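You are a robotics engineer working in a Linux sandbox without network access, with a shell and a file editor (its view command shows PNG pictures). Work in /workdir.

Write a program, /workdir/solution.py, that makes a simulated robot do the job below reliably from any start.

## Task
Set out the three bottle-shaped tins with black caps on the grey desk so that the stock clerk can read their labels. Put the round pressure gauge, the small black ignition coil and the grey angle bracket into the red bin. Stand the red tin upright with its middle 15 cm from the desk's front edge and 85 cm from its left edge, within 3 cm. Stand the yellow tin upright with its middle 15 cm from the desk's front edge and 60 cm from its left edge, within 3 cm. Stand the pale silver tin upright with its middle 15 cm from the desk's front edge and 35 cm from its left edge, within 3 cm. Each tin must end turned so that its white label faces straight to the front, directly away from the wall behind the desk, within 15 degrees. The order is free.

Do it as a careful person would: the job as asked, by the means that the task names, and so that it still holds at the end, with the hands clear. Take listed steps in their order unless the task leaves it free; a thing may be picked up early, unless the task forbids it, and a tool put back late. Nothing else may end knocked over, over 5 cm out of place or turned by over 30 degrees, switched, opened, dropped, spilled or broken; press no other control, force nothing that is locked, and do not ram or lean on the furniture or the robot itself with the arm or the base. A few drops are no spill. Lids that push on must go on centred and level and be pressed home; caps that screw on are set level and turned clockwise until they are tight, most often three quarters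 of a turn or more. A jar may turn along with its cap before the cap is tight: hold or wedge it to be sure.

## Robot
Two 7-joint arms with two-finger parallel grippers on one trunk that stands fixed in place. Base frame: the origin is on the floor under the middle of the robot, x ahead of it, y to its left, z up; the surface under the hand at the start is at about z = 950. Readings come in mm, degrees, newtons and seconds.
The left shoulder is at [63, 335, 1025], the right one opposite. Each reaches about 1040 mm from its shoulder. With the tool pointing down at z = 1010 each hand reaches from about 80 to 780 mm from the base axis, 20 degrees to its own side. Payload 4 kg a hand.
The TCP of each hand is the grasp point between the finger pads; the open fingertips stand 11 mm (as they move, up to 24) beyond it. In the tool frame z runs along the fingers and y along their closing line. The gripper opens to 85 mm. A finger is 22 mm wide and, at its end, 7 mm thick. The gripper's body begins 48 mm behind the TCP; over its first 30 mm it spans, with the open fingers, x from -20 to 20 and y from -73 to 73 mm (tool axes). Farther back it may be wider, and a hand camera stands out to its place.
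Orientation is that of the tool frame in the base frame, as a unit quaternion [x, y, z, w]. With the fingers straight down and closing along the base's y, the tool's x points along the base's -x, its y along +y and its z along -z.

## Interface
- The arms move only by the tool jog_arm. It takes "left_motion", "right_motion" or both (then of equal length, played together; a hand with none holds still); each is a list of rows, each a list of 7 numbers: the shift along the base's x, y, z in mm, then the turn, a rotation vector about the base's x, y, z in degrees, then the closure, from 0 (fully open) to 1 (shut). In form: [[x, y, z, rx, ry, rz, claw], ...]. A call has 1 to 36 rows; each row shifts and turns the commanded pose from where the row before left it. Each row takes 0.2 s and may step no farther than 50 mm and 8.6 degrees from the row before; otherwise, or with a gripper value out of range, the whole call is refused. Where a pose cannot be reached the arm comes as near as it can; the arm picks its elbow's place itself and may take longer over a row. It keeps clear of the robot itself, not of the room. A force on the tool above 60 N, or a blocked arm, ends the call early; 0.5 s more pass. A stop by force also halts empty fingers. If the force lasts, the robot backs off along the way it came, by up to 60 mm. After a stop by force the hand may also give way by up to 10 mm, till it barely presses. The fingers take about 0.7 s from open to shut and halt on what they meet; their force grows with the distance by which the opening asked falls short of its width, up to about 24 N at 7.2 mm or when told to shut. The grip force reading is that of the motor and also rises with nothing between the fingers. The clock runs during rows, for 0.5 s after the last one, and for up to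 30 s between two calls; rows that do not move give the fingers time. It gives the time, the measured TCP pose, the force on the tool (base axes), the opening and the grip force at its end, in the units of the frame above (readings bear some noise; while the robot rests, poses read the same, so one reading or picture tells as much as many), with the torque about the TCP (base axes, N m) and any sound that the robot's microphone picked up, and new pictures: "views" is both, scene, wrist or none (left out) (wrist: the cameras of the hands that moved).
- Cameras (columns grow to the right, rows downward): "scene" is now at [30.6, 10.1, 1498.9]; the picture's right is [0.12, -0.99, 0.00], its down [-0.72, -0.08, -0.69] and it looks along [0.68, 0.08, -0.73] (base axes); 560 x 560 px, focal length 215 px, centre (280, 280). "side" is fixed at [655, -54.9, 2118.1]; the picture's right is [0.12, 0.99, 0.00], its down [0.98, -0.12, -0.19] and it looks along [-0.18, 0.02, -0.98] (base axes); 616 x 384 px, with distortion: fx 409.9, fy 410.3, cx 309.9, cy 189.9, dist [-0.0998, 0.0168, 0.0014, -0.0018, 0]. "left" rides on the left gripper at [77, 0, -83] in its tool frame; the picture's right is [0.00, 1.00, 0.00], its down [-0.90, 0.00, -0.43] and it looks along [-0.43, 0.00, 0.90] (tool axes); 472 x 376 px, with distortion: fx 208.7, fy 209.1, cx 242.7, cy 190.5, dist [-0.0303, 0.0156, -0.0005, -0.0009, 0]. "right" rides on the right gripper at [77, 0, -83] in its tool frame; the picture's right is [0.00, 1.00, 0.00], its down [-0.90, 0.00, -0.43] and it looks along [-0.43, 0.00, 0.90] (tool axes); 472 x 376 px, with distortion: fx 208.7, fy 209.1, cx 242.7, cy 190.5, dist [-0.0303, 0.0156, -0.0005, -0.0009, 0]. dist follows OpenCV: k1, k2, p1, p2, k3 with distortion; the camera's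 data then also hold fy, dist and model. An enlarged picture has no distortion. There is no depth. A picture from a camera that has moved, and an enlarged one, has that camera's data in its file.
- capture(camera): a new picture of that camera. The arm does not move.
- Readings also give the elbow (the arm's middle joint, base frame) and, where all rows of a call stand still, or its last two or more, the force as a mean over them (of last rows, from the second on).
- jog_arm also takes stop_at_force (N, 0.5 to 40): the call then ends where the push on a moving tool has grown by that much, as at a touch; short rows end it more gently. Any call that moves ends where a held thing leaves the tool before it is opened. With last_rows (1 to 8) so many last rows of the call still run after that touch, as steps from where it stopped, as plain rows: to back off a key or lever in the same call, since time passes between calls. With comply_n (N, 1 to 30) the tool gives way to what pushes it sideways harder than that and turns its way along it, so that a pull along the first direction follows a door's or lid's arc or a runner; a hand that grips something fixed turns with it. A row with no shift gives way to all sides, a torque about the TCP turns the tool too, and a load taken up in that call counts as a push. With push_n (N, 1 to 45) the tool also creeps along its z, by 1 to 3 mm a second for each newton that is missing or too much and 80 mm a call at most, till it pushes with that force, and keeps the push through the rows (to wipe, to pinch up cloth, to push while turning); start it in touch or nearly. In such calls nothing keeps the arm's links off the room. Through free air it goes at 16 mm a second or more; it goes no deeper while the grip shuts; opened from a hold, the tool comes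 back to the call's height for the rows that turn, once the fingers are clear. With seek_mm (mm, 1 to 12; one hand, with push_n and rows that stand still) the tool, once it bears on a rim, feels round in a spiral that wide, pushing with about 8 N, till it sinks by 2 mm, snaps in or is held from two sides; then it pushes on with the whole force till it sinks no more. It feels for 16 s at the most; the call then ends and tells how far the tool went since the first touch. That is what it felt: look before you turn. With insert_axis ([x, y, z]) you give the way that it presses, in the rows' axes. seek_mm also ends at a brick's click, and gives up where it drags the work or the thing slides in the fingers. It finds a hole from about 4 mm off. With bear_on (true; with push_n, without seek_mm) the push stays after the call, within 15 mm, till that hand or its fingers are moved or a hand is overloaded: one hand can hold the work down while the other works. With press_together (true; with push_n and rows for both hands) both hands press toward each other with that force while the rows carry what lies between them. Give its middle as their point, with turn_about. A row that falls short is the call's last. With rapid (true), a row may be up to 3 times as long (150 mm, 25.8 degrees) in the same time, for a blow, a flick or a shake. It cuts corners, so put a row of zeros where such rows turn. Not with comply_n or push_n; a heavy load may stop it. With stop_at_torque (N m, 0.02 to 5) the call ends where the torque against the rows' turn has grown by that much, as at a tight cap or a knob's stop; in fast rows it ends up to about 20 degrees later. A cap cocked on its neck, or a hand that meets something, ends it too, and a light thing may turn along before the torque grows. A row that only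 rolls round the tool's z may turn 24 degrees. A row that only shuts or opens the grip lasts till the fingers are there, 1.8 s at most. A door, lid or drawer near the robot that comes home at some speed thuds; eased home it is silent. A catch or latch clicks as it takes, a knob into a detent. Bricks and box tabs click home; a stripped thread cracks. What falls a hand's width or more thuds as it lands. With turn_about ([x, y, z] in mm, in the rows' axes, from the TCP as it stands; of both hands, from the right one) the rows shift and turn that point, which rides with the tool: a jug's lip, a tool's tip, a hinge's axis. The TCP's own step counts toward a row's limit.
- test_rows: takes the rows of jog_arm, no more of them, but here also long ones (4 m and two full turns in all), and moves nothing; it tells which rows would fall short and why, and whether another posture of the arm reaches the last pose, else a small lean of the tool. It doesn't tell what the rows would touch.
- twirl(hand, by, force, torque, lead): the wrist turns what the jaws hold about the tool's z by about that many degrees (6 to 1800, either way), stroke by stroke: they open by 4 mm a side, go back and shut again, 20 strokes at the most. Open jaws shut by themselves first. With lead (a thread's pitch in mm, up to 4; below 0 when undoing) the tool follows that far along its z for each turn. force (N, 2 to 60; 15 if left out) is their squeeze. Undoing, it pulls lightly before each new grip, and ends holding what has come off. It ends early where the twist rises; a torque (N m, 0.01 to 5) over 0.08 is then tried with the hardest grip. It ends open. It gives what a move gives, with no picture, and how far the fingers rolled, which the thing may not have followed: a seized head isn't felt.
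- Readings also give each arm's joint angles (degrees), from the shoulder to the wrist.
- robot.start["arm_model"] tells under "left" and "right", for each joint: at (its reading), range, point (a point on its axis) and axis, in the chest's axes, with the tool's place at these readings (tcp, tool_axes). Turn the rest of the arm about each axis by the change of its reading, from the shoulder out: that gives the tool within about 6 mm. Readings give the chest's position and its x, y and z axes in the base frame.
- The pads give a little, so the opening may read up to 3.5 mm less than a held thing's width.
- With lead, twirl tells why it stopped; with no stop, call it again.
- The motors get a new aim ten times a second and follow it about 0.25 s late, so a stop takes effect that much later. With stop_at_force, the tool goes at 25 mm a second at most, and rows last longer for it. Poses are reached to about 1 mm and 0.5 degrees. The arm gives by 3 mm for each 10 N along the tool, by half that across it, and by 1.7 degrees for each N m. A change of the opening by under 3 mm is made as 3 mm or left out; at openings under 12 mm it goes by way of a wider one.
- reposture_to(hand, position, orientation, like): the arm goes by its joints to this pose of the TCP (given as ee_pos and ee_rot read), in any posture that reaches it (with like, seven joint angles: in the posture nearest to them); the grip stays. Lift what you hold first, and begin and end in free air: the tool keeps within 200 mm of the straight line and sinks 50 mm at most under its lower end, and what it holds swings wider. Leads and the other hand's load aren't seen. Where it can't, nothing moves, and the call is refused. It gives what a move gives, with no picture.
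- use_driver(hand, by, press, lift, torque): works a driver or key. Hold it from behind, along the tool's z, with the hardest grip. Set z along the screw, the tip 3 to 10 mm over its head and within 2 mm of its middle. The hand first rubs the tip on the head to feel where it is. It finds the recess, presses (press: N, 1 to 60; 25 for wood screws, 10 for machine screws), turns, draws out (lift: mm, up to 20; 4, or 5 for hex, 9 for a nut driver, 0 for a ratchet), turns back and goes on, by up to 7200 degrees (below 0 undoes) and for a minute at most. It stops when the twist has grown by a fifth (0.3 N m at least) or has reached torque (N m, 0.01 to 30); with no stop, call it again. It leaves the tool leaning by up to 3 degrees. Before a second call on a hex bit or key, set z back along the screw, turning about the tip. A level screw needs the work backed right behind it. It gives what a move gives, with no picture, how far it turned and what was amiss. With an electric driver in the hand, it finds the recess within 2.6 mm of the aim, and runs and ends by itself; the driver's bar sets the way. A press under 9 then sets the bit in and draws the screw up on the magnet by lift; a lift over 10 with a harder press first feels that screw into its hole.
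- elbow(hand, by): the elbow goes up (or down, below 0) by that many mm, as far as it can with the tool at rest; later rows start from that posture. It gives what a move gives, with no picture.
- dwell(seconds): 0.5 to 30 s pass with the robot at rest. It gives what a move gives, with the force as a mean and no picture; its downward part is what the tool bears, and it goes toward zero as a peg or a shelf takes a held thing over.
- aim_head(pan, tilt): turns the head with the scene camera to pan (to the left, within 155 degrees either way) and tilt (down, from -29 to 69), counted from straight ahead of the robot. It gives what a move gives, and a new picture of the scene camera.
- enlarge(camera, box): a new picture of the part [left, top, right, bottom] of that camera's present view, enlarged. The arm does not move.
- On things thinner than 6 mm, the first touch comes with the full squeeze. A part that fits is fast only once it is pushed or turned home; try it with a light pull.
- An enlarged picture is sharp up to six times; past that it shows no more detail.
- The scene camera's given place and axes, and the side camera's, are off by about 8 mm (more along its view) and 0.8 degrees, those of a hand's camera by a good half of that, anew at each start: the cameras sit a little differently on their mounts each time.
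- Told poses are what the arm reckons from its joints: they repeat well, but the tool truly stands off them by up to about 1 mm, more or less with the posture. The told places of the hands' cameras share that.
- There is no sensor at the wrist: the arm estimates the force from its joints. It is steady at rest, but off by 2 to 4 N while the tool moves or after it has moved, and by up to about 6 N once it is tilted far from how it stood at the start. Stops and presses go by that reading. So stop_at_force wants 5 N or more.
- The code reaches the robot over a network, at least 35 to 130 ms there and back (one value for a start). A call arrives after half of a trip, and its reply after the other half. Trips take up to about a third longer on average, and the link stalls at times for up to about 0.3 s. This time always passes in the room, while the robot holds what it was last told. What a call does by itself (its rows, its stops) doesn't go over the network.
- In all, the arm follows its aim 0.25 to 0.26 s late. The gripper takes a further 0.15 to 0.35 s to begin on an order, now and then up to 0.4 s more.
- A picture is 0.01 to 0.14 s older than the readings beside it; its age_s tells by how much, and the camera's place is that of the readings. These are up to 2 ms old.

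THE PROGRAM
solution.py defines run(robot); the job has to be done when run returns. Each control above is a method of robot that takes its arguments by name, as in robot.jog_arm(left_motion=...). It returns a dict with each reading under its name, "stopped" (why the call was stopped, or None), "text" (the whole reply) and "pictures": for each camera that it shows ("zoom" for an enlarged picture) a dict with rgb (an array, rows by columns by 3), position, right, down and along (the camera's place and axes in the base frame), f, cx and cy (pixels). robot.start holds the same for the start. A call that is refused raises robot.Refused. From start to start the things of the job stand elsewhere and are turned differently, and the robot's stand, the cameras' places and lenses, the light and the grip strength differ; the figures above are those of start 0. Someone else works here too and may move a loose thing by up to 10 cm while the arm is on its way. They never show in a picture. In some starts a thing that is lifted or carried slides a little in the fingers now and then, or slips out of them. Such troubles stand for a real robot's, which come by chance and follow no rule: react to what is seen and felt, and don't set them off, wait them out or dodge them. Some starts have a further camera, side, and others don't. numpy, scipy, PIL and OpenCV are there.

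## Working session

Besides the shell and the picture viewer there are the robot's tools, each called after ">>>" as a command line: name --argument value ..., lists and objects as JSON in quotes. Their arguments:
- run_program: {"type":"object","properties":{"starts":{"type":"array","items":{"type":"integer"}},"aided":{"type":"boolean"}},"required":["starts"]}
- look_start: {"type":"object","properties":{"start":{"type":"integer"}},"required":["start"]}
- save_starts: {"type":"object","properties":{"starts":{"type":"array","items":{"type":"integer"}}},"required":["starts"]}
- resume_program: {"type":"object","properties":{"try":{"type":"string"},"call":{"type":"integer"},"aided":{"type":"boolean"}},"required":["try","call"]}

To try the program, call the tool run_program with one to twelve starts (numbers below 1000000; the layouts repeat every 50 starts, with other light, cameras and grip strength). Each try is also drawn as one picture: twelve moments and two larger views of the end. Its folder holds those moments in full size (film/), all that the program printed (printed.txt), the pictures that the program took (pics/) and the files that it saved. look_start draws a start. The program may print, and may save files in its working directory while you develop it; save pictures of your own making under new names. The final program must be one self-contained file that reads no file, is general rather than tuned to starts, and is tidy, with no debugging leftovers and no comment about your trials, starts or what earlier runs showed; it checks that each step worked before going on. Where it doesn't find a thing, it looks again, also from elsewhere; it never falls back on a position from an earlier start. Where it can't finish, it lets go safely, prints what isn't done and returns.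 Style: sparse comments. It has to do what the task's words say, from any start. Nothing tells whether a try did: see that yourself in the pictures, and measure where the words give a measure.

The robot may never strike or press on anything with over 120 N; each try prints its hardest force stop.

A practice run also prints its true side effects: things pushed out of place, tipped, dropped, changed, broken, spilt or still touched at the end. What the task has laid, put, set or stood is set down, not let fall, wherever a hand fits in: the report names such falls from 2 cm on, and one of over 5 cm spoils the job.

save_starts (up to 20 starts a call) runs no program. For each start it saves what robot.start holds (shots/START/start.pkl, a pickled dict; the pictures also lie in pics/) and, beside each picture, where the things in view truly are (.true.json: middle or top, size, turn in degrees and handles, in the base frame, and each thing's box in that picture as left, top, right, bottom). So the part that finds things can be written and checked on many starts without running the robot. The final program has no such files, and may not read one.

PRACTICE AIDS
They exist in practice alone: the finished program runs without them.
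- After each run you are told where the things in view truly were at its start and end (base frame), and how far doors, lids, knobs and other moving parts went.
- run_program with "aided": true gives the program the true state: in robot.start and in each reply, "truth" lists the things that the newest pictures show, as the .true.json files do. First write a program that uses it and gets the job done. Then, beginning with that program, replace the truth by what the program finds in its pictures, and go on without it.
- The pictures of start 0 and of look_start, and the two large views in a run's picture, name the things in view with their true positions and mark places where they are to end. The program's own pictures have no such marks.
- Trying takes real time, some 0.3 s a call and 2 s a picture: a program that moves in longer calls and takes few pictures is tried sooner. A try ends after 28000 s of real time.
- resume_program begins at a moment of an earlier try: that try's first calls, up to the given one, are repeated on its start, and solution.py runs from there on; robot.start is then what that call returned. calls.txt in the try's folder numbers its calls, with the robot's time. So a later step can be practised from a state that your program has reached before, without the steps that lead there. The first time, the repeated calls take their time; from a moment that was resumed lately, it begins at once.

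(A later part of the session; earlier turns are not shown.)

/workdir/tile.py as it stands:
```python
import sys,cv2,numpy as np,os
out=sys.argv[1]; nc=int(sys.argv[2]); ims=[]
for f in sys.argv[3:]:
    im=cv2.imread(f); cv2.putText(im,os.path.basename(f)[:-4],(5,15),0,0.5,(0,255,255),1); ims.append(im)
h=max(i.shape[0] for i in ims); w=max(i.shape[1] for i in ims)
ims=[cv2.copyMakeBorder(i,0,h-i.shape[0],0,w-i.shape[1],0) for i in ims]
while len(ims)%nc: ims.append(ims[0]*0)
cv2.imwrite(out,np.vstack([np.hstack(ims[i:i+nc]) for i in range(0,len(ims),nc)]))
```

```bash
cd /workdir; cut -c1-250 runs/004_start2/printed.txt | grep -v '^ *$'; ls runs/004_start2/pics/*.png | xargs -n1 basename | tr '\n' ' '
```

```text
repo left 7.9 [390.4, 450.2, 1200.6] [-14.4, 5.9, 6.8, 71.9, -0.7, 102.2, 1.6] F [-0.7, -1.0, 0.0] 85.1 0.0 None []
repo right 16.2 [390.1, -449.9, 1200.3] [-18.0, 5.9, 2.8, 71.8, -0.6, 102.2, 1.5] F [-1.6, 1.7, -1.6] 85.1 0.2 None []
grip 0.1 left 18.6 [390.6, 450.0, 1200.4] [-14.4, 5.9, 6.7, 71.9, -0.7, 102.2, 1.7] F [-1.0, -1.0, 0.2] 76.3 0.0 None ['left_mean force', 'right_mean force']
grip 0.2 left 19.8 [390.6, 450.0, 1200.4] [-14.4, 5.9, 6.7, 71.9, -0.7, 102.2, 1.7] F [-1.0, -1.0, 0.0] 68.4 0.1 None ['left_mean force', 'right_mean force']
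grip 0.3 left 21.1 [390.6, 450.0, 1200.4] [-14.4, 5.9, 6.7, 71.9, -0.7, 102.2, 1.7] F [-1.0, -1.2, 0.1] 59.2 0.0 None ['left_mean force', 'right_mean force']
grip 0.4 left 22.1 [390.6, 450.0, 1200.4] [-14.4, 5.9, 6.7, 71.9, -0.7, 102.2, 1.7] F [-1.2, -1.0, 0.0] 51.3 0.0 None ['left_mean force', 'right_mean force']
grip 0.5 left 23.3 [390.6, 450.0, 1200.4] [-14.4, 5.9, 6.7, 71.9, -0.7, 102.2, 1.7] F [-1.0, -1.0, 0.1] 42.5 0.0 None ['left_mean force', 'right_mean force']
grip 0.6 left 24.6 [390.6, 450.0, 1200.4] [-14.4, 5.9, 6.7, 71.9, -0.7, 102.2, 1.7] F [-1.0, -1.1, 0.1] 34.1 0.0 None ['left_mean force', 'right_mean force']
grip 0.7 left 25.8 [390.6, 450.0, 1200.4] [-14.4, 5.9, 6.7, 71.9, -0.7, 102.2, 1.7] F [-1.1, -1.1, 0.0] 25.3 0.0 None ['left_mean force', 'right_mean force']
grip 0.8 left 27.0 [390.6, 450.0, 1200.4] [-14.4, 5.9, 6.7, 71.9, -0.7, 102.2, 1.7] F [-1.0, -0.9, 0.0] 17.2 0.1 None ['left_mean force', 'right_mean force']
grip 0.9 left 28.4 [390.6, 450.0, 1200.4] [-14.4, 5.9, 6.7, 71.9, -0.7, 102.2, 1.7] F [-1.1, -0.9, 0.0] 8.4 0.1 None ['left_mean force', 'right_mean force']
grip 1.0 left 29.6 [390.6, 450.0, 1200.4] [-14.4, 5.9, 6.7, 71.9, -0.7, 102.2, 1.7] F [-1.1, -1.0, 0.0] 0.0 17.4 None ['left_mean force', 'right_mean force']
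grip 0 left 31.4 [390.6, 450.0, 1200.4] [-14.4, 5.9, 6.7, 71.9, -0.7, 102.2, 1.7] F [-0.9, -0.8, 0.1] 84.7 0.1 None ['left_mean force', 'right_mean force']
move [ 390.  450. 1200.] 30 0 left 34.8 [389.4, 450.2, 1199.5] [-12.7, 5.7, 8.9, 72.3, -0.9, 102.1, -28.0] F [-1.4, -0.6, 0.4] 84.7 0.1 None []
move [ 390.  450. 1200.] 30 0 left 36.5 [390.6, 449.5, 1199.4] [-12.6, 5.8, 8.8, 72.2, -0.9, 102.1, -28.1] F [-1.4, -0.7, 0.0] 50.8 0.1 None []
move [ 390.  450. 1200.] -60 0 left 40.0 [390.6, 449.2, 1199.9] [-22.6, 6.0, -3.0, 71.9, 0.4, 102.0, 60.2] F [-2.1, -1.6, 0.4] 50.8 0.0 None []
move [ 390.  450. 1200.] 120 0 left 46.1 [389.8, 450.2, 1199.9] [-11.3, 5.5, 10.4, 72.5, -1.0, 101.8, -118.2] F [-1.3, 1.0, 0.3] 84.7 0.0 None []
move [ 536.   99. 1160.] 0 0 left 53.7 [534.8, 99.5, 1159.5] [16.8, 34.6, -24.4, 39.7, 14.1, 107.8, -6.3] F [-0.8, -1.0, 0.5] 85.1 0.0 None []
move [ 536.   99. 1160.] 0 25 left 55.1 [535.9, 99.4, 1160.7] [5.3, 13.1, -27.1, 77.5, 8.8, 65.6, -5.7] F [-0.4, -1.5, 0.2] 85.1 0.0 None []
move [ 536.   99. 1160.] 0 0 left 56.6 [535.7, 98.7, 1159.6] [16.5, 34.3, -24.3, 40.3, 13.6, 107.0, -6.4] F [0.4, -0.5, 2.3] 84.7 0.1 None []
move [ 536.   99. 1130.] 0 0 left 58.4 [535.8, 99.3, 1130.1] [15.5, 33.5, -24.3, 47.4, 13.3, 101.3, -7.1] F [0.2, -0.1, 1.8] 68.0 0.0 None []
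grip 1 left 60.3 [536.7, 99.1, 1130.4] [15.5, 33.6, -24.2, 47.2, 13.4, 101.4, -7.0] F [-0.8, -0.4, 4.4] 44.9 23.9 None ['left_mean force', 'right_mean force']
move [ 536.   99. 1155.] 0 0 left 61.9 [536.2, 99.5, 1154.0] [16.8, 34.4, -23.8, 41.1, 13.7, 106.5, -6.4] F [-0.5, -1.1, -2.9] 44.9 23.8 None []
dwell left 63.6 [536.1, 99.5, 1154.8] [16.8, 34.4, -23.8, 41.0, 13.7, 106.6, -6.4] F [-0.5, -0.5, -2.8] 44.9 23.9 None ['left_mean force', 'right_mean force']
move [ 450.  150. 1155.] 90 0 left 67.2 [450.2, 150.2, 1155.2] [18.4, 16.6, -9.1, 67.0, 2.5, 96.6, -91.2] F [-0.4, -0.6, -0.2] 44.9 23.7 None []
move [ 450.  150. 1125.] 90 0 left 69.7 [450.5, 150.3, 1130.4] [18.3, 16.4, -9.0, 71.8, 2.4, 92.1, -91.6] F [-1.2, -1.5, 1.9] 44.9 24.1 stopped in row 7 (left hand): the force on the tool changed by as much as was asked; the commanded pose now lies o
grip 0 left 71.1 [450.5, 150.3, 1130.4] [18.3, 16.4, -9.0, 71.8, 2.4, 92.1, -91.6] F [-1.0, -1.7, 1.7] 84.7 0.1 None ['left_mean force', 'right_mean force']
move [ 450.  150. 1180.] 90 0 left 72.1 [449.7, 150.2, 1180.3] [18.9, 17.0, -8.7, 61.7, 2.5, 101.3, -91.5] F [-0.7, -1.1, 0.1] 84.7 0.1 None []
move [ 390.  450. 1200.] 0 0 left 76.7 [389.6, 450.2, 1200.1] [-16.5, 5.6, 4.3, 72.3, -0.3, 101.8, 1.5] F [-0.2, -1.1, 0.2] 84.7 0.0 None []
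move [ 505.  302. 1160.] 0 0 left 79.4 [505.4, 302.7, 1159.7] [-0.3, 18.9, -6.0, 62.7, 2.2, 98.4, -0.7] F [-0.9, -1.1, 0.4] 84.7 0.2 None []
move [ 505.  302. 1130.] 0 0 left 81.9 [505.6, 301.1, 1130.3] [-0.3, 18.6, -6.1, 68.7, 2.1, 92.8, -1.0] F [-0.5, -0.5, 1.1] 68.0 0.1 None []
grip 1 left 83.8 [505.7, 301.3, 1130.3] [-0.4, 18.6, -6.1, 68.7, 2.1, 92.8, -0.9] F [-0.8, -0.5, 1.5] 44.9 23.6 None ['left_mean force', 'right_mean force']
move [ 505.  302. 1155.] 0 0 left 85.1 [505.1, 301.2, 1155.1] [-0.1, 19.2, -5.9, 63.2, 2.1, 98.1, -0.8] F [-1.5, -1.1, -1.1] 44.9 23.7 None []
dwell left 86.7 [505.1, 301.3, 1155.0] [-0.1, 19.2, -5.9, 63.3, 2.1, 98.1, -0.8] F [-1.7, -1.2, -0.9] 44.9 23.5 None ['left_mean force', 'right_mean force']
move [ 450.  400. 1155.] -44 0 left 89.2 [450.1, 401.0, 1154.4] [-15.7, 11.7, -6.6, 73.5, 1.2, 94.9, 43.4] F [-0.7, -1.2, -1.1] 44.9 23.5 None []
move [ 450.  400. 1125.] -44 0 left 91.4 [450.5, 399.5, 1130.3] [-15.6, 11.5, -6.8, 78.2, 1.2, 90.4, 43.6] F [-0.8, -1.0, 1.8] 44.9 24.3 stopped in row 6 (left hand): the force on the tool changed by as much as was asked; the commanded pose now lies 
grip 0 left 93.2 [450.5, 399.5, 1130.2] [-15.6, 11.5, -6.8, 78.2, 1.2, 90.4, 43.6] F [-0.7, -0.7, 1.6] 85.1 0.0 None ['left_mean force', 'right_mean force']
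move [ 450.  400. 1180.] -44 0 left 94.2 [449.0, 400.3, 1180.3] [-15.4, 11.9, -6.5, 68.5, 1.2, 99.6, 43.7] F [-0.7, 0.0, -1.1] 85.1 0.1 None []
move [ 300.  450. 1200.] 0 0 left 96.8 [300.7, 450.7, 1200.1] [-23.3, -5.2, 3.3, 83.1, 0.1, 102.2, 0.7] F [1.8, -2.5, -0.1] 85.1 0.0 None []
move [ 514. -330. 1170.] 0 25 right 99.5 [514.1, -328.8, 1169.5] [-7.1, 1.5, -7.0, 87.6, -0.2, 66.0, 0.8] F [-1.8, 1.6, -0.8] 85.1 0.0 None []
move [ 392. -245. 1170.] 0 0 right 101.8 [392.1, -245.8, 1170.9] [1.4, 4.4, -14.0, 79.2, 1.0, 96.2, -0.1] F [-0.9, 0.7, -0.8] 85.1 0.0 None []
move [ 362. -245. 1070.] 0 25 right 103.6 [361.8, -245.2, 1070.2] [0.0, -16.9, -10.1, 120.7, -7.0, 51.3, 9.8] F [0.7, 2.8, -0.8] 85.1 0.1 None []
move [ 392. -245. 1170.] 0 0 right 105.7 [391.8, -245.8, 1169.8] [1.3, 4.7, -14.1, 79.1, 1.0, 96.5, -0.1] F [-2.6, 1.1, -1.5] 85.1 0.1 None []
move [ 334. -352. 1170.] 0 0 right 107.1 [334.3, -352.2, 1169.3] [-9.2, -5.0, -3.8, 88.6, -0.4, 96.3, 1.9] F [-1.4, -0.3, -1.1] 85.1 0.0 None []
move [ 304. -352. 1070.] 0 25 right 108.9 [304.2, -351.6, 1070.3] [-10.9, -27.8, -2.3, 126.1, -3.2, 56.8, 5.8] F [-0.2, 2.6, 0.5] 85.1 0.1 None []
move [ 334. -352. 1170.] 0 0 right 111.0 [334.3, -352.2, 1170.4] [-10.0, -5.1, -4.0, 88.5, -0.8, 96.3, 2.4] F [-0.9, 1.4, -2.0] 85.1 0.1 None []
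move [ 388.  -91. 1170.] 0 0 right 113.8 [388.3, -91.9, 1169.6] [17.8, 15.0, -25.8, 67.9, 6.6, 98.8, -5.1] F [-0.9, 0.6, -1.5] 85.1 0.2 None []
move [ 358.  -91. 1070.] 0 25 right 116.3 [357.3, -89.7, 1070.3] [11.0, -6.7, -23.9, 113.0, -5.9, 48.3, 7.2] F [-0.4, -0.1, -1.4] 85.1 0.1 None []
move [ 388.  -91. 1170.] 0 0 right 118.4 [388.5, -91.5, 1169.5] [17.6, 14.7, -26.0, 68.4, 6.6, 98.2, -5.5] F [-0.8, 2.1, -1.8] 85.1 0.0 None []
move [ 390. -450. 1200.] 0 0 right 121.0 [389.7, -449.6, 1199.6] [-18.6, 5.9, 2.3, 72.0, -0.7, 102.2, 1.6] F [-0.5, 2.2, -1.1] 85.1 0.0 None []
000_left.png 000_right.png 000_scene.png 000_side.png 005_scene.png 019_scene.png 021_scene.png 022_zoom.png 024_scene.png 025_zoom.png 027_scene.png 028_zoom.png 031_scene.png 032_zoom.png 033_scene.png 034_left.png 036_left.png 041_scene.png 042_zoom.png 043_left.png 046_left.png 048_scene.png 049_zoom.png 055_scene.png 056_zoom.png 057_left.png 063_left.png 065_scene.png 066_zoom.png 072_scene.png 073_zoom.png 074_scene.png 075_zoom.png 076_right.png 077_right.png 078_zoom.png 082_right.png 083_zoom.png 087_right.png 088_zoom.png 094_right.png 095_zoom.png 098_scene.png 099_zoom.png 100_scene.png 101_zoom.png 102_scene.png 103_zoom.png 
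```

```bash
cd /workdir; P=runs/004_start2/pics; python3 tile.py v/a.png 3 $P/022_zoom.png $P/025_zoom.png $P/028_zoom.png $P/032_zoom.png $P/042_zoom.png $P/049_zoom.png $P/056_zoom.png $P/073_zoom.png $P/075_zoom.png;  python3 tile.py v/b.png 4 $P/034_left.png $P/036_left.png $P/043_left.png $P/076_right.png $P/078_zoom.png $P/083_zoom.png $P/088_zoom.png $P/095_zoom.png; python3 tile.py v/c.png 3 $P/099_zoom.png $P/101_zoom.png $P/103_zoom.png
```

```text
(no output)
```

View /workdir/v/a.png

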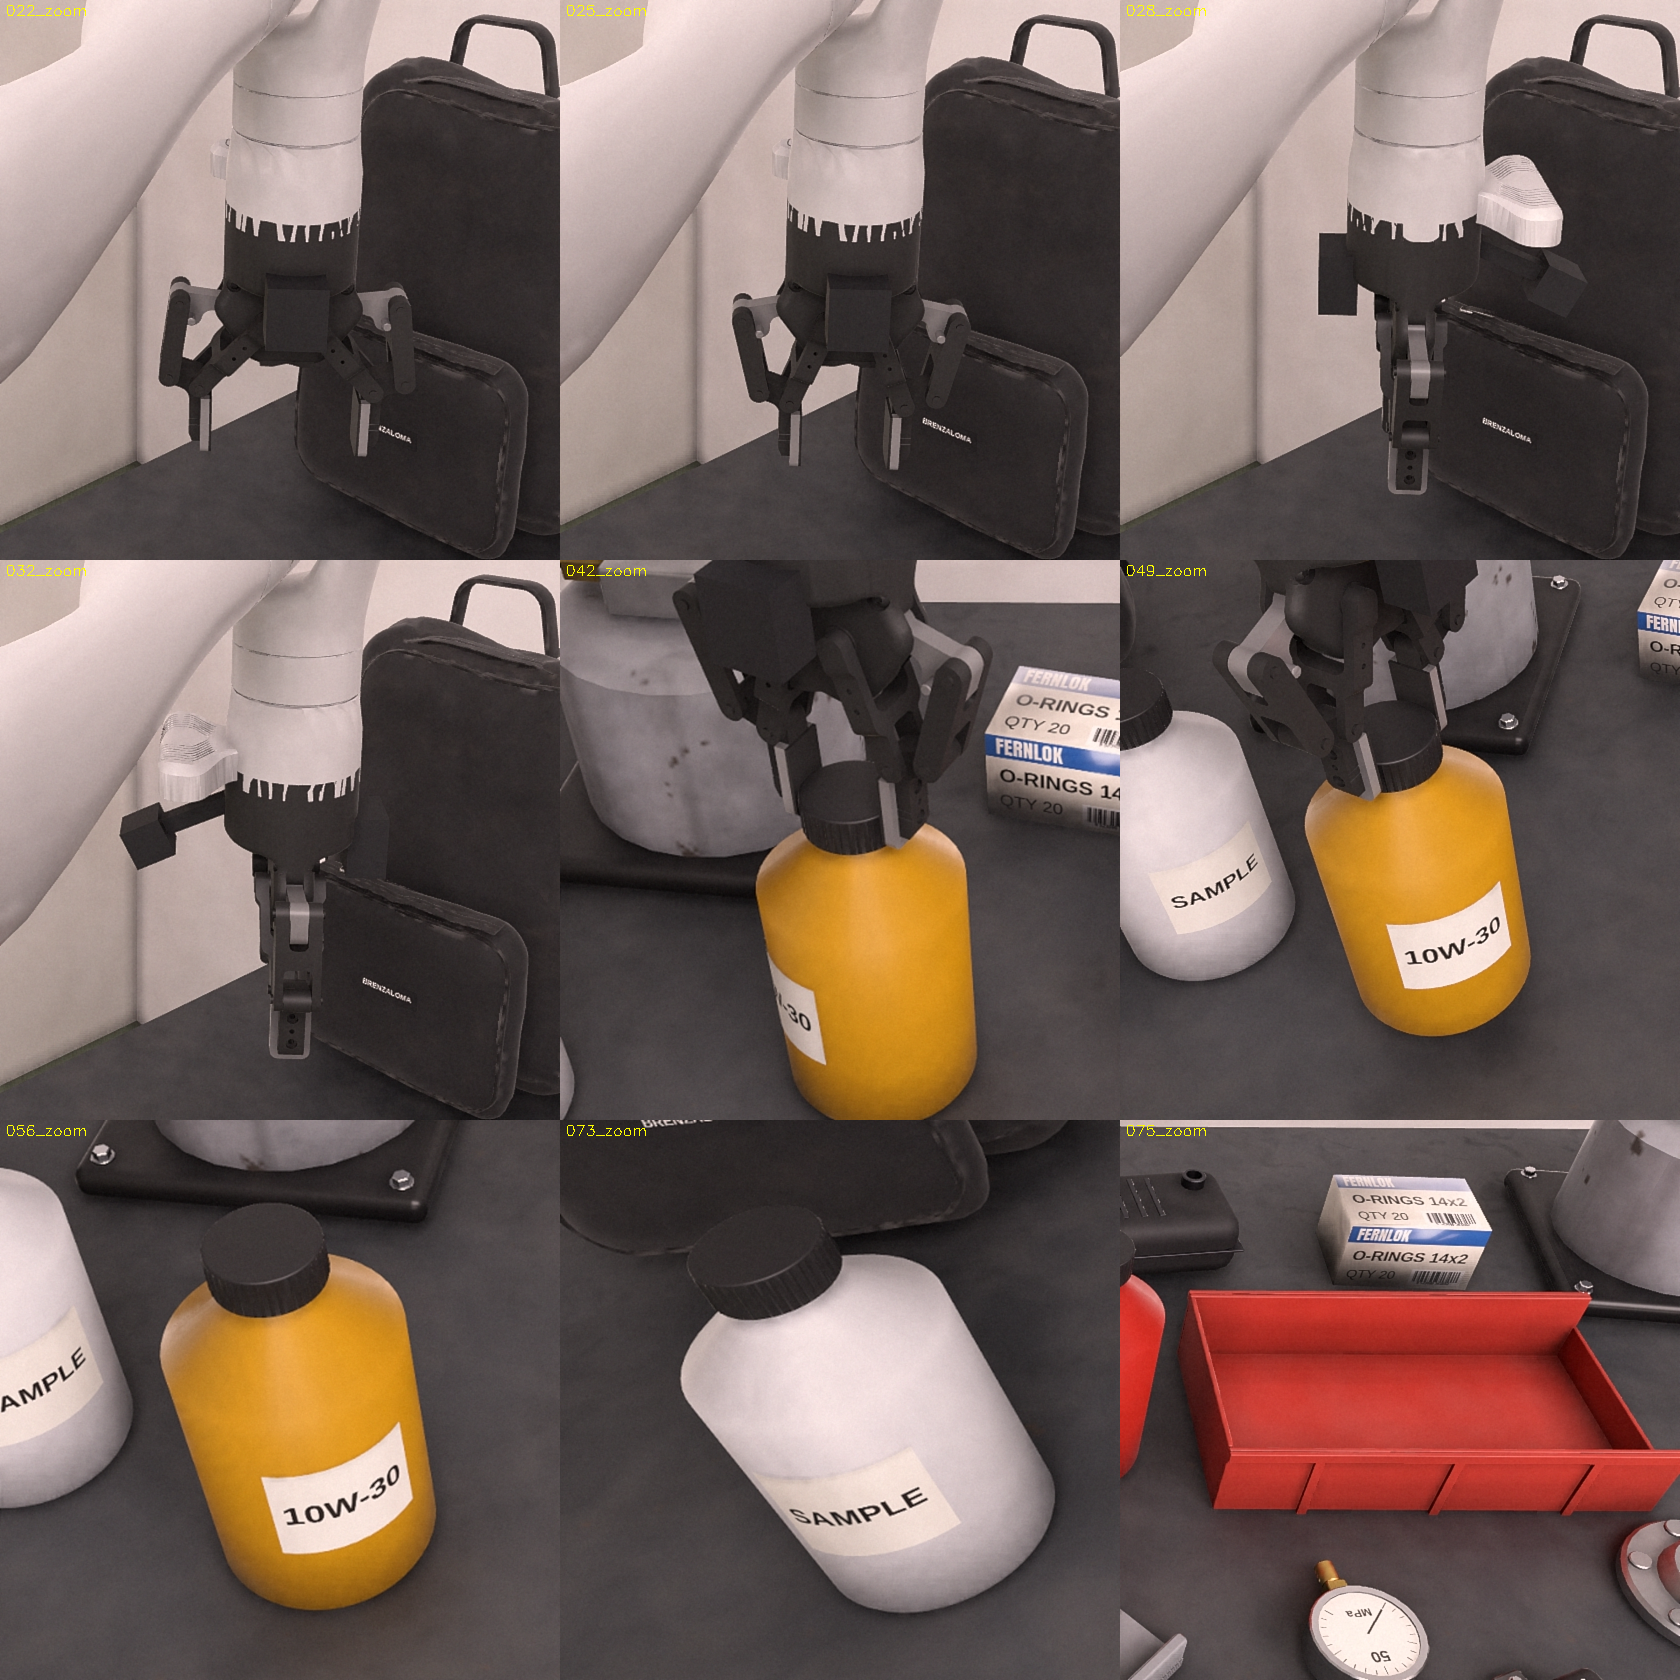

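View /workdir/v/b.png

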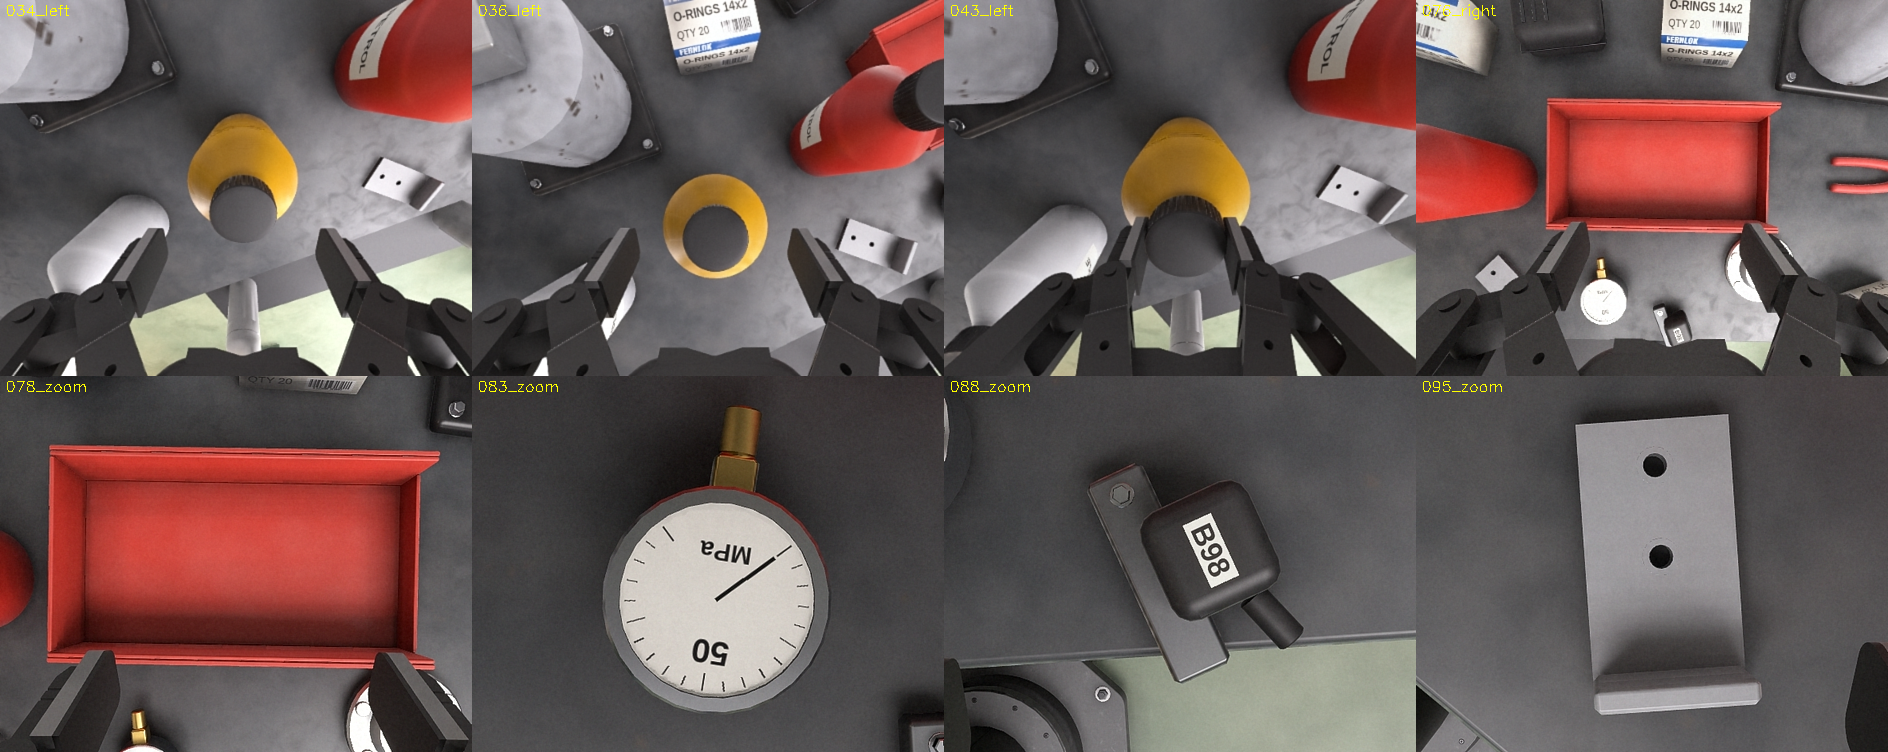

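View /workdir/v/c.png

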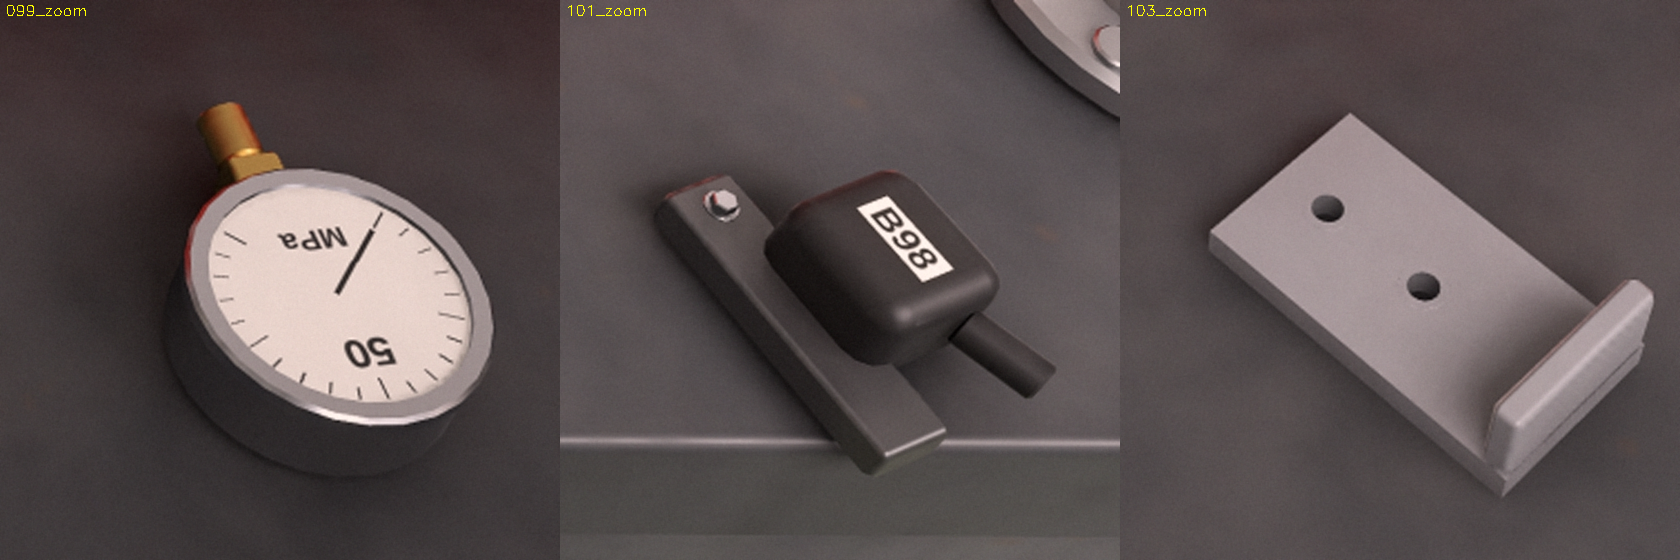

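```bash
cd /workdir; cat > devlib.py <<'E'
import numpy as np, cv2, json
def load(path):
    d=json.load(open(path[:-4]+'.json')); d['rgb']=cv2.imread(path)[:,:,::-1].copy(); return d
def project(c,P):
    d=np.asarray(P,float)-np.array(c['position']); z=d@np.array(c['along'])
    x=d@np.array(c['right'])/z; y=d@np.array(c['down'])/z
    if 'dist' in c:
        k1,k2,p1,p2,k3=c['dist']; r2=x*x+y*y; g=1+k1*r2+k2*r2*r2
        x,y=x*g+2*p1*x*y+p2*(r2+2*x*x), y*g+p1*(r2+2*y*y)+2*p2*x*y
    return np.stack([c['cx']+c['f']*x,c['cy']+c.get('fy',c['f'])*y],-1)
def sample(c,P):
    uv=project(c,P).astype(np.float32); return cv2.remap(c['rgb'],uv[...,0],uv[...,1],cv2.INTER_LINEAR)
def plan(c,cen,yaw,z,half=60,res=0.25):
    s=np.arange(-half,half,res); a,b=np.meshgrid(s,-s); t=np.radians(yaw)
    P=np.stack([cen[0]+a*np.cos(t)-b*np.sin(t),cen[1]+a*np.sin(t)+b*np.cos(t),a*0+z],-1)
    im=sample(c,P).copy()
    for k in range(-half//10*10,half,10):
        p=int((k+half)/res); col=(0,255,0) if k==0 else (0,120,160)
        im[::4,p%im.shape[1]]=col; im[p%im.shape[0],::4]=col
    return im
E
python3 - <<'E'
from devlib import *
P='runs/004_start2/pics/'
ims=[plan(load(P+'083_zoom.png'),[392,-245],98,976),plan(load(P+'088_zoom.png'),[334,-352],-159,982),plan(load(P+'088_zoom.png'),[334,-352],-159,965),
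plan(load(P+'095_zoom.png'),[388,-91],-136,956),plan(load(P+'095_zoom.png'),[388,-91],-136,980),plan(load(P+'078_zoom.png'),[574,-330],90,1010,180,0.75)]
cv2.imwrite('v/a.png',np.vstack([np.hstack(ims[:3]),np.hstack(ims[3:])])[:,:,::-1])
# tin outline fit with free profile
from scipy.optimize import least_squares
for f,cen,yaw in [('056_zoom',[451,150],-60),('073_zoom',[450,400],-77)]:
    c=load(P+f+'.png'); rgb=c['rgb'].astype(float)
    m=(rgb[...,0]>110)
    n,lab,st,_=cv2.connectedComponentsWithStats(m.astype(np.uint8)); k=lab[300,300]; m=(lab==k).astype(np.uint8)
    cnt=max(cv2.findContours(m,cv2.RETR_EXTERNAL,cv2.CHAIN_APPROX_NONE)[0],key=len); m=cv2.drawContours(m*0,[cnt],-1,1,-1)
    t=np.linspace(0,2*np.pi,90)
    def ring(x,y,r,z): return np.c_[x+r*np.cos(t),y+r*np.sin(t),t*0+z]
    def rend(p):
        x,y,zs,rn,zn,rb=p; im=np.zeros((560*2,560*2),np.uint8)
        pts=np.vstack([ring(x,y,rb,950),ring(x,y,48,954),ring(x,y,48,zs),ring(x,y,rn,zn)])
        cv2.fillConvexPoly(im,cv2.convexHull(np.int32(project(c,pts)*2*16)),1,shift=4)
        cv2.fillConvexPoly(im,cv2.convexHull(np.int32(project(c,np.vstack([ring(x,y,22.5,1107),ring(x,y,22.5,1125)]))*2*16)),0,shift=4)
        return cv2.resize(im.astype(np.float32),(560,560),interpolation=cv2.INTER_AREA)
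    from scipy.optimize import minimize
    x0=np.array([cen[0],cen[1],1080,18,1105,45.])
    for _ in range(3):
        r=minimize(lambda p:np.abs(rend(p)-m).sum(),x0,method='Nelder-Mead',options=dict(initial_simplex=np.vstack([x0,x0+np.eye(6)*5]),maxfev=600)); x0=r.x
    print(r.x.round(1),r.fun,m.sum())
    x,y=r.x[:2]; a,z=np.meshgrid(np.radians(np.arange(-90,90,.4)+yaw-90),np.arange(1090,950,-.4))
    im=sample(c,np.stack([x+48*np.cos(a),y+48*np.sin(a),z],-1)).copy(); im[::25,::4]=(0,120,160); im[::4,::25]=(0,120,160); im[::2,225]=(0,255,0)
    e=(np.dstack([rend(r.x),m,m])*255).astype(np.uint8)
    cv2.imwrite('v/t_%s.png'%f,np.hstack([im[:,:,::-1],cv2.resize(e,(350,350))]))
E
python3 tile.py v/b.png 2 v/t_056_zoom.png v/t_073_zoom.png
```

```text
[ 455.6  145.8 1075.2   21.2 1102.4   42.9] 1008.0 68879
[ 455.6  397.  1075.6   19.4 1100.    44.9] 1243.0 84653
```

View /workdir/v/a.png

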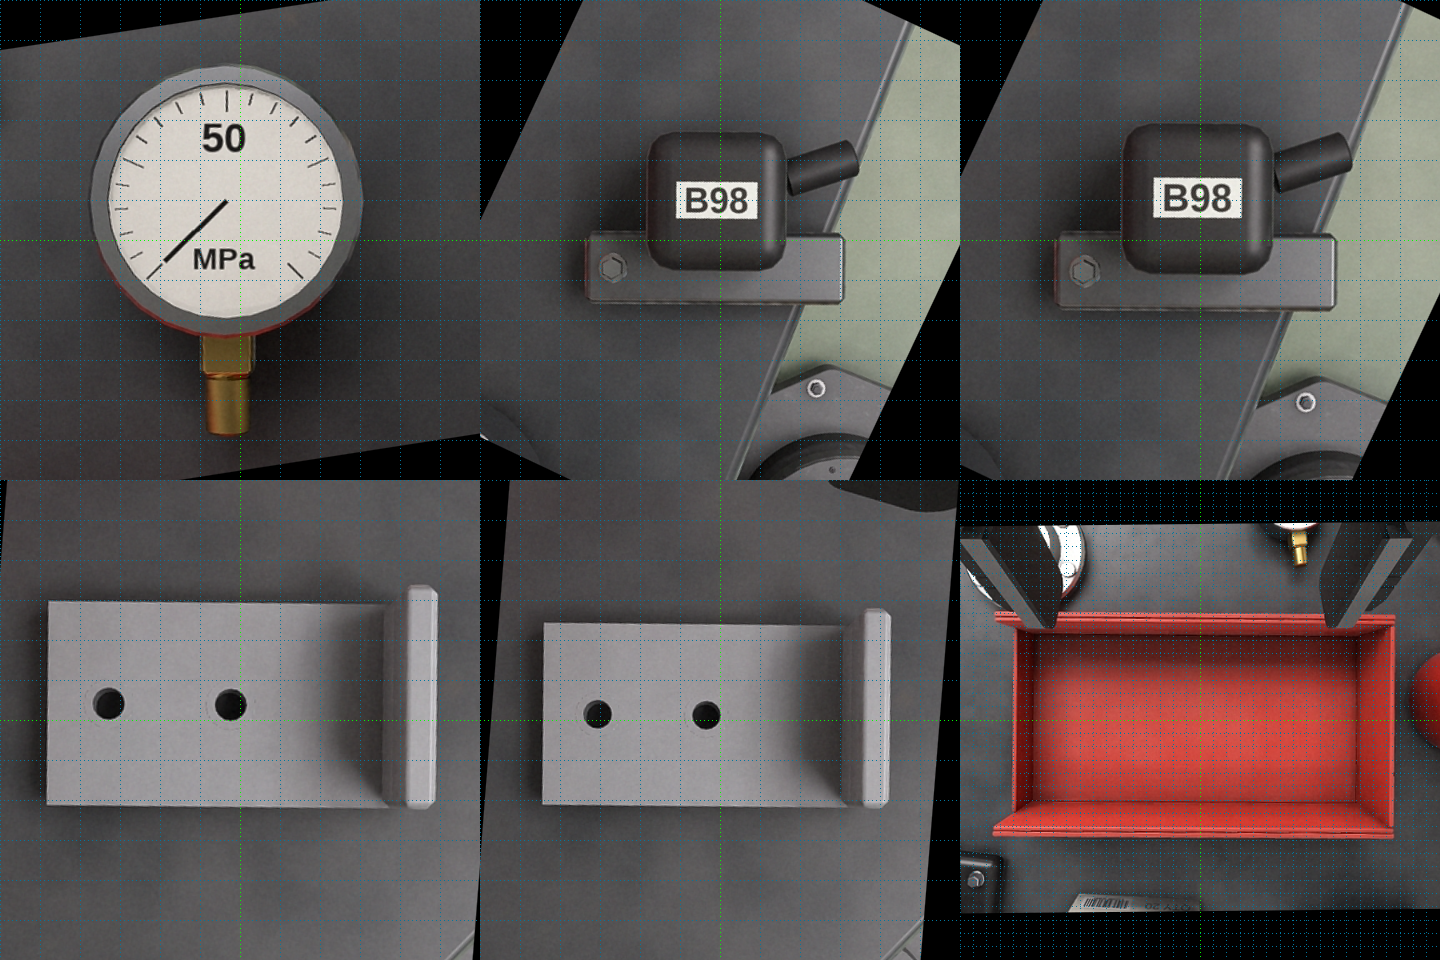

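View /workdir/v/b.png

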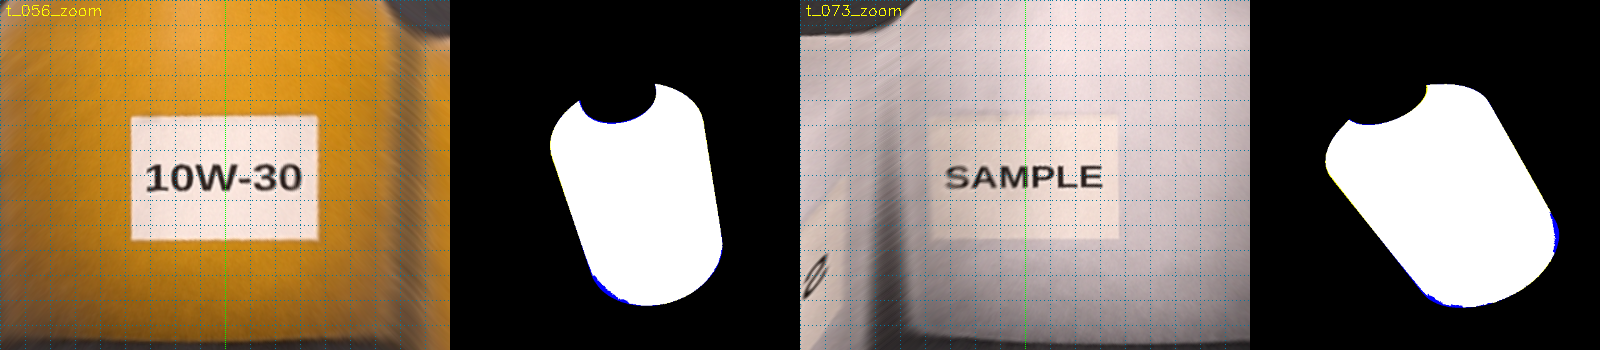

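```bash
cd /workdir; df -h . | tail -1
cat > collect.py <<'E'
import numpy as np, cv2, pickle
from scipy.spatial.transform import Rotation as Rot
SH={'left':np.array([62.,335,1025]),'right':np.array([62.,-335,1025])}
def ori(h,p,twist,lean=0):
    az=np.degrees(np.arctan2(p[1]-SH[h][1],p[0]-SH[h][0]))
    return Rot.from_euler('z',az,degrees=True)*Rot.from_euler('y',-lean,degrees=True)*Rot.from_euler('z',180+twist,degrees=True)*Rot.from_quat([0,1,0,0])
def need(h,p):
    d=np.hypot(*(np.array(p[:2])-SH[h][:2]))
    for l in range(0,60):
        a,b=d-309.5*np.sin(np.radians(l)),p[2]-1025+309.5*np.cos(np.radians(l)); r=np.hypot(a,b)
        if r>712: continue
        el=np.degrees(np.arctan2(b,a)-np.arccos((r*r+314.3**2-420.8**2)/(2*r*314.3)))
        if 90+el-l<112: return l
    return 60
def run(robot):
    st = {'r': robot.start, 'left':None,'right':None}
    truth = {t['name']: t for t in robot.start.get('truth', [])}
    log=[]
    def rep(h,r,tag):
        st['r']=r
        for t in r.get('truth',[]): truth[t['name']]=t
        print(tag,h,r['time'],r[h+'_ee_pos'],r[h+'_joint angles'],r['stopped'],[r[k] for k in r if 'reach' in k])
        return r
    def keep(tag,r,cam,h=None):
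        for t in r.get('truth',[]): truth[t['name']]=t
        s=st['r']
        log.append(dict(tag=tag,pic=r['pictures'][cam],hand=h,pos=h and s[h+'_ee_pos'],rot=h and s[h+'_ee_rot'],opening=h and s[h+'_opening'],truth=dict(truth)))
    def repo(h,p,twist):
        az=np.degrees(np.arctan2(p[1]-SH[h][1],p[0]-SH[h][0])); s=1 if h=='right' else -1
        r=robot.reposture_to(hand=h,position=list(p),orientation=list(ori(h,p,twist).as_quat()),like=[s*az,0,0,78,0,100,s*twist])
        st[h]=(np.array(p,float),twist,0); return rep(h,r,'repo')
    def move(h,p,twist,lean=0,claw=0,tag=None,step=45,**kw):
        r=st['r']; p=np.array(p,float)
        p0=np.array(r[h+'_ee_pos']); R0=Rot.from_quat(r[h+'_ee_rot']); _,t0,l0=st[h]; lean=max(lean,need(h,p))
        n=int(max(1,np.ceil(np.linalg.norm(p-p0)/step),np.ceil((abs(twist-t0)+abs(lean-l0)+np.linalg.norm(p-p0)/5)/7)))
        rows=[]; pp,Rp=p0,R0
        for i in range(1,n+1):
            u=i/n; q=p0+u*(p-p0); R=ori(h,q,t0+u*(twist-t0),max(need(h,q),l0+u*(lean-l0)))
            rows.append(list(q-pp)+list(np.degrees((R*Rp.inv()).as_rotvec()))+[claw]); pp,Rp=q,R
        rows+=[[0]*6+[claw]]*2
        for i in range(0,len(rows),36):
            r=robot.jog_arm(**{h+'_motion':rows[i:i+36]},views='wrist' if tag and i+36>=len(rows) else 'none',**kw)
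        st[h]=(p,twist,lean)
        rep(h,r,'move %s %s %s'%(p.round(),twist,lean))
        if tag: keep(tag,r,h,h)
    rows={}
    for h in SH:
        p=np.array(st['r'][h+'_ee_pos']); d=np.array([min(p[0],300),p[1],1200])-p
        rows[h+'_motion']=[list(d/5)+[0,0,0,0]]*5
    r=robot.jog_arm(**rows,views='none'); rep('left',r,'back'); rep('right',r,'back')
    repo('left',[330,470,1200],0); repo('right',[330,-470,1200],0)
    r=robot.aim_head(pan=0,tilt=45); keep('head',r,'scene'); c=r['pictures']['scene']
    for y in (280,-60,-400):
        d=np.array([480,y,1000])-c['position']; z=d@c['along']
        u=c['cx']+c['f']*(d@c['right'])/z; v=c['cy']+c['f']*(d@c['down'])/z; s=c['f']*300/z
        keep('tile',robot.enlarge(camera='scene',box=[int(max(0,u-s)),int(v-s),int(min(560,u+s)),int(v+s)]),'zoom')
    move('left',[400,480,1200],0,25,tag='edge')
    move('left',[430,430,1200],-100,0,tag='edge')
    move('left',[430,430,1200],80,0,tag='edge')
    def at(n): return np.array(truth[n]['centre'])
    for n in ['sample tin','empty oil tin']:
        c=at(n); move('left',[c[0],c[1],1165],0,tag=n)
    move('left',[330,470,1200],0)
    c=at('empty petrol tin'); move('right',[c[0],c[1],1165],0,tag='empty petrol tin')
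    c=at('parts bin'); move('right',[c[0]-40,c[1],1165],0,25,tag='parts bin')
    rng=np.random.default_rng(int(c[0]))
    for n in ['pressure gauge','ignition coil','engine bracket']:
        c=at(n); tw=float(rng.uniform(-150,150))
        move('right',[c[0],c[1],1165],tw,tag=n)
        if min(np.hypot(*(at(t)-c)[:2]) for t in ['sample tin','empty oil tin','empty petrol tin'])>175:
            move('right',[c[0],c[1],1070],tw,tag=n); move('right',[c[0],c[1],1165],tw)
    pickle.dump(log,open('log.pkl','wb'))
    print(' '*3000)
E
cp collect.py solution.py
```

```text
/dev/vda        252G  1.5G   80G   2% /
```

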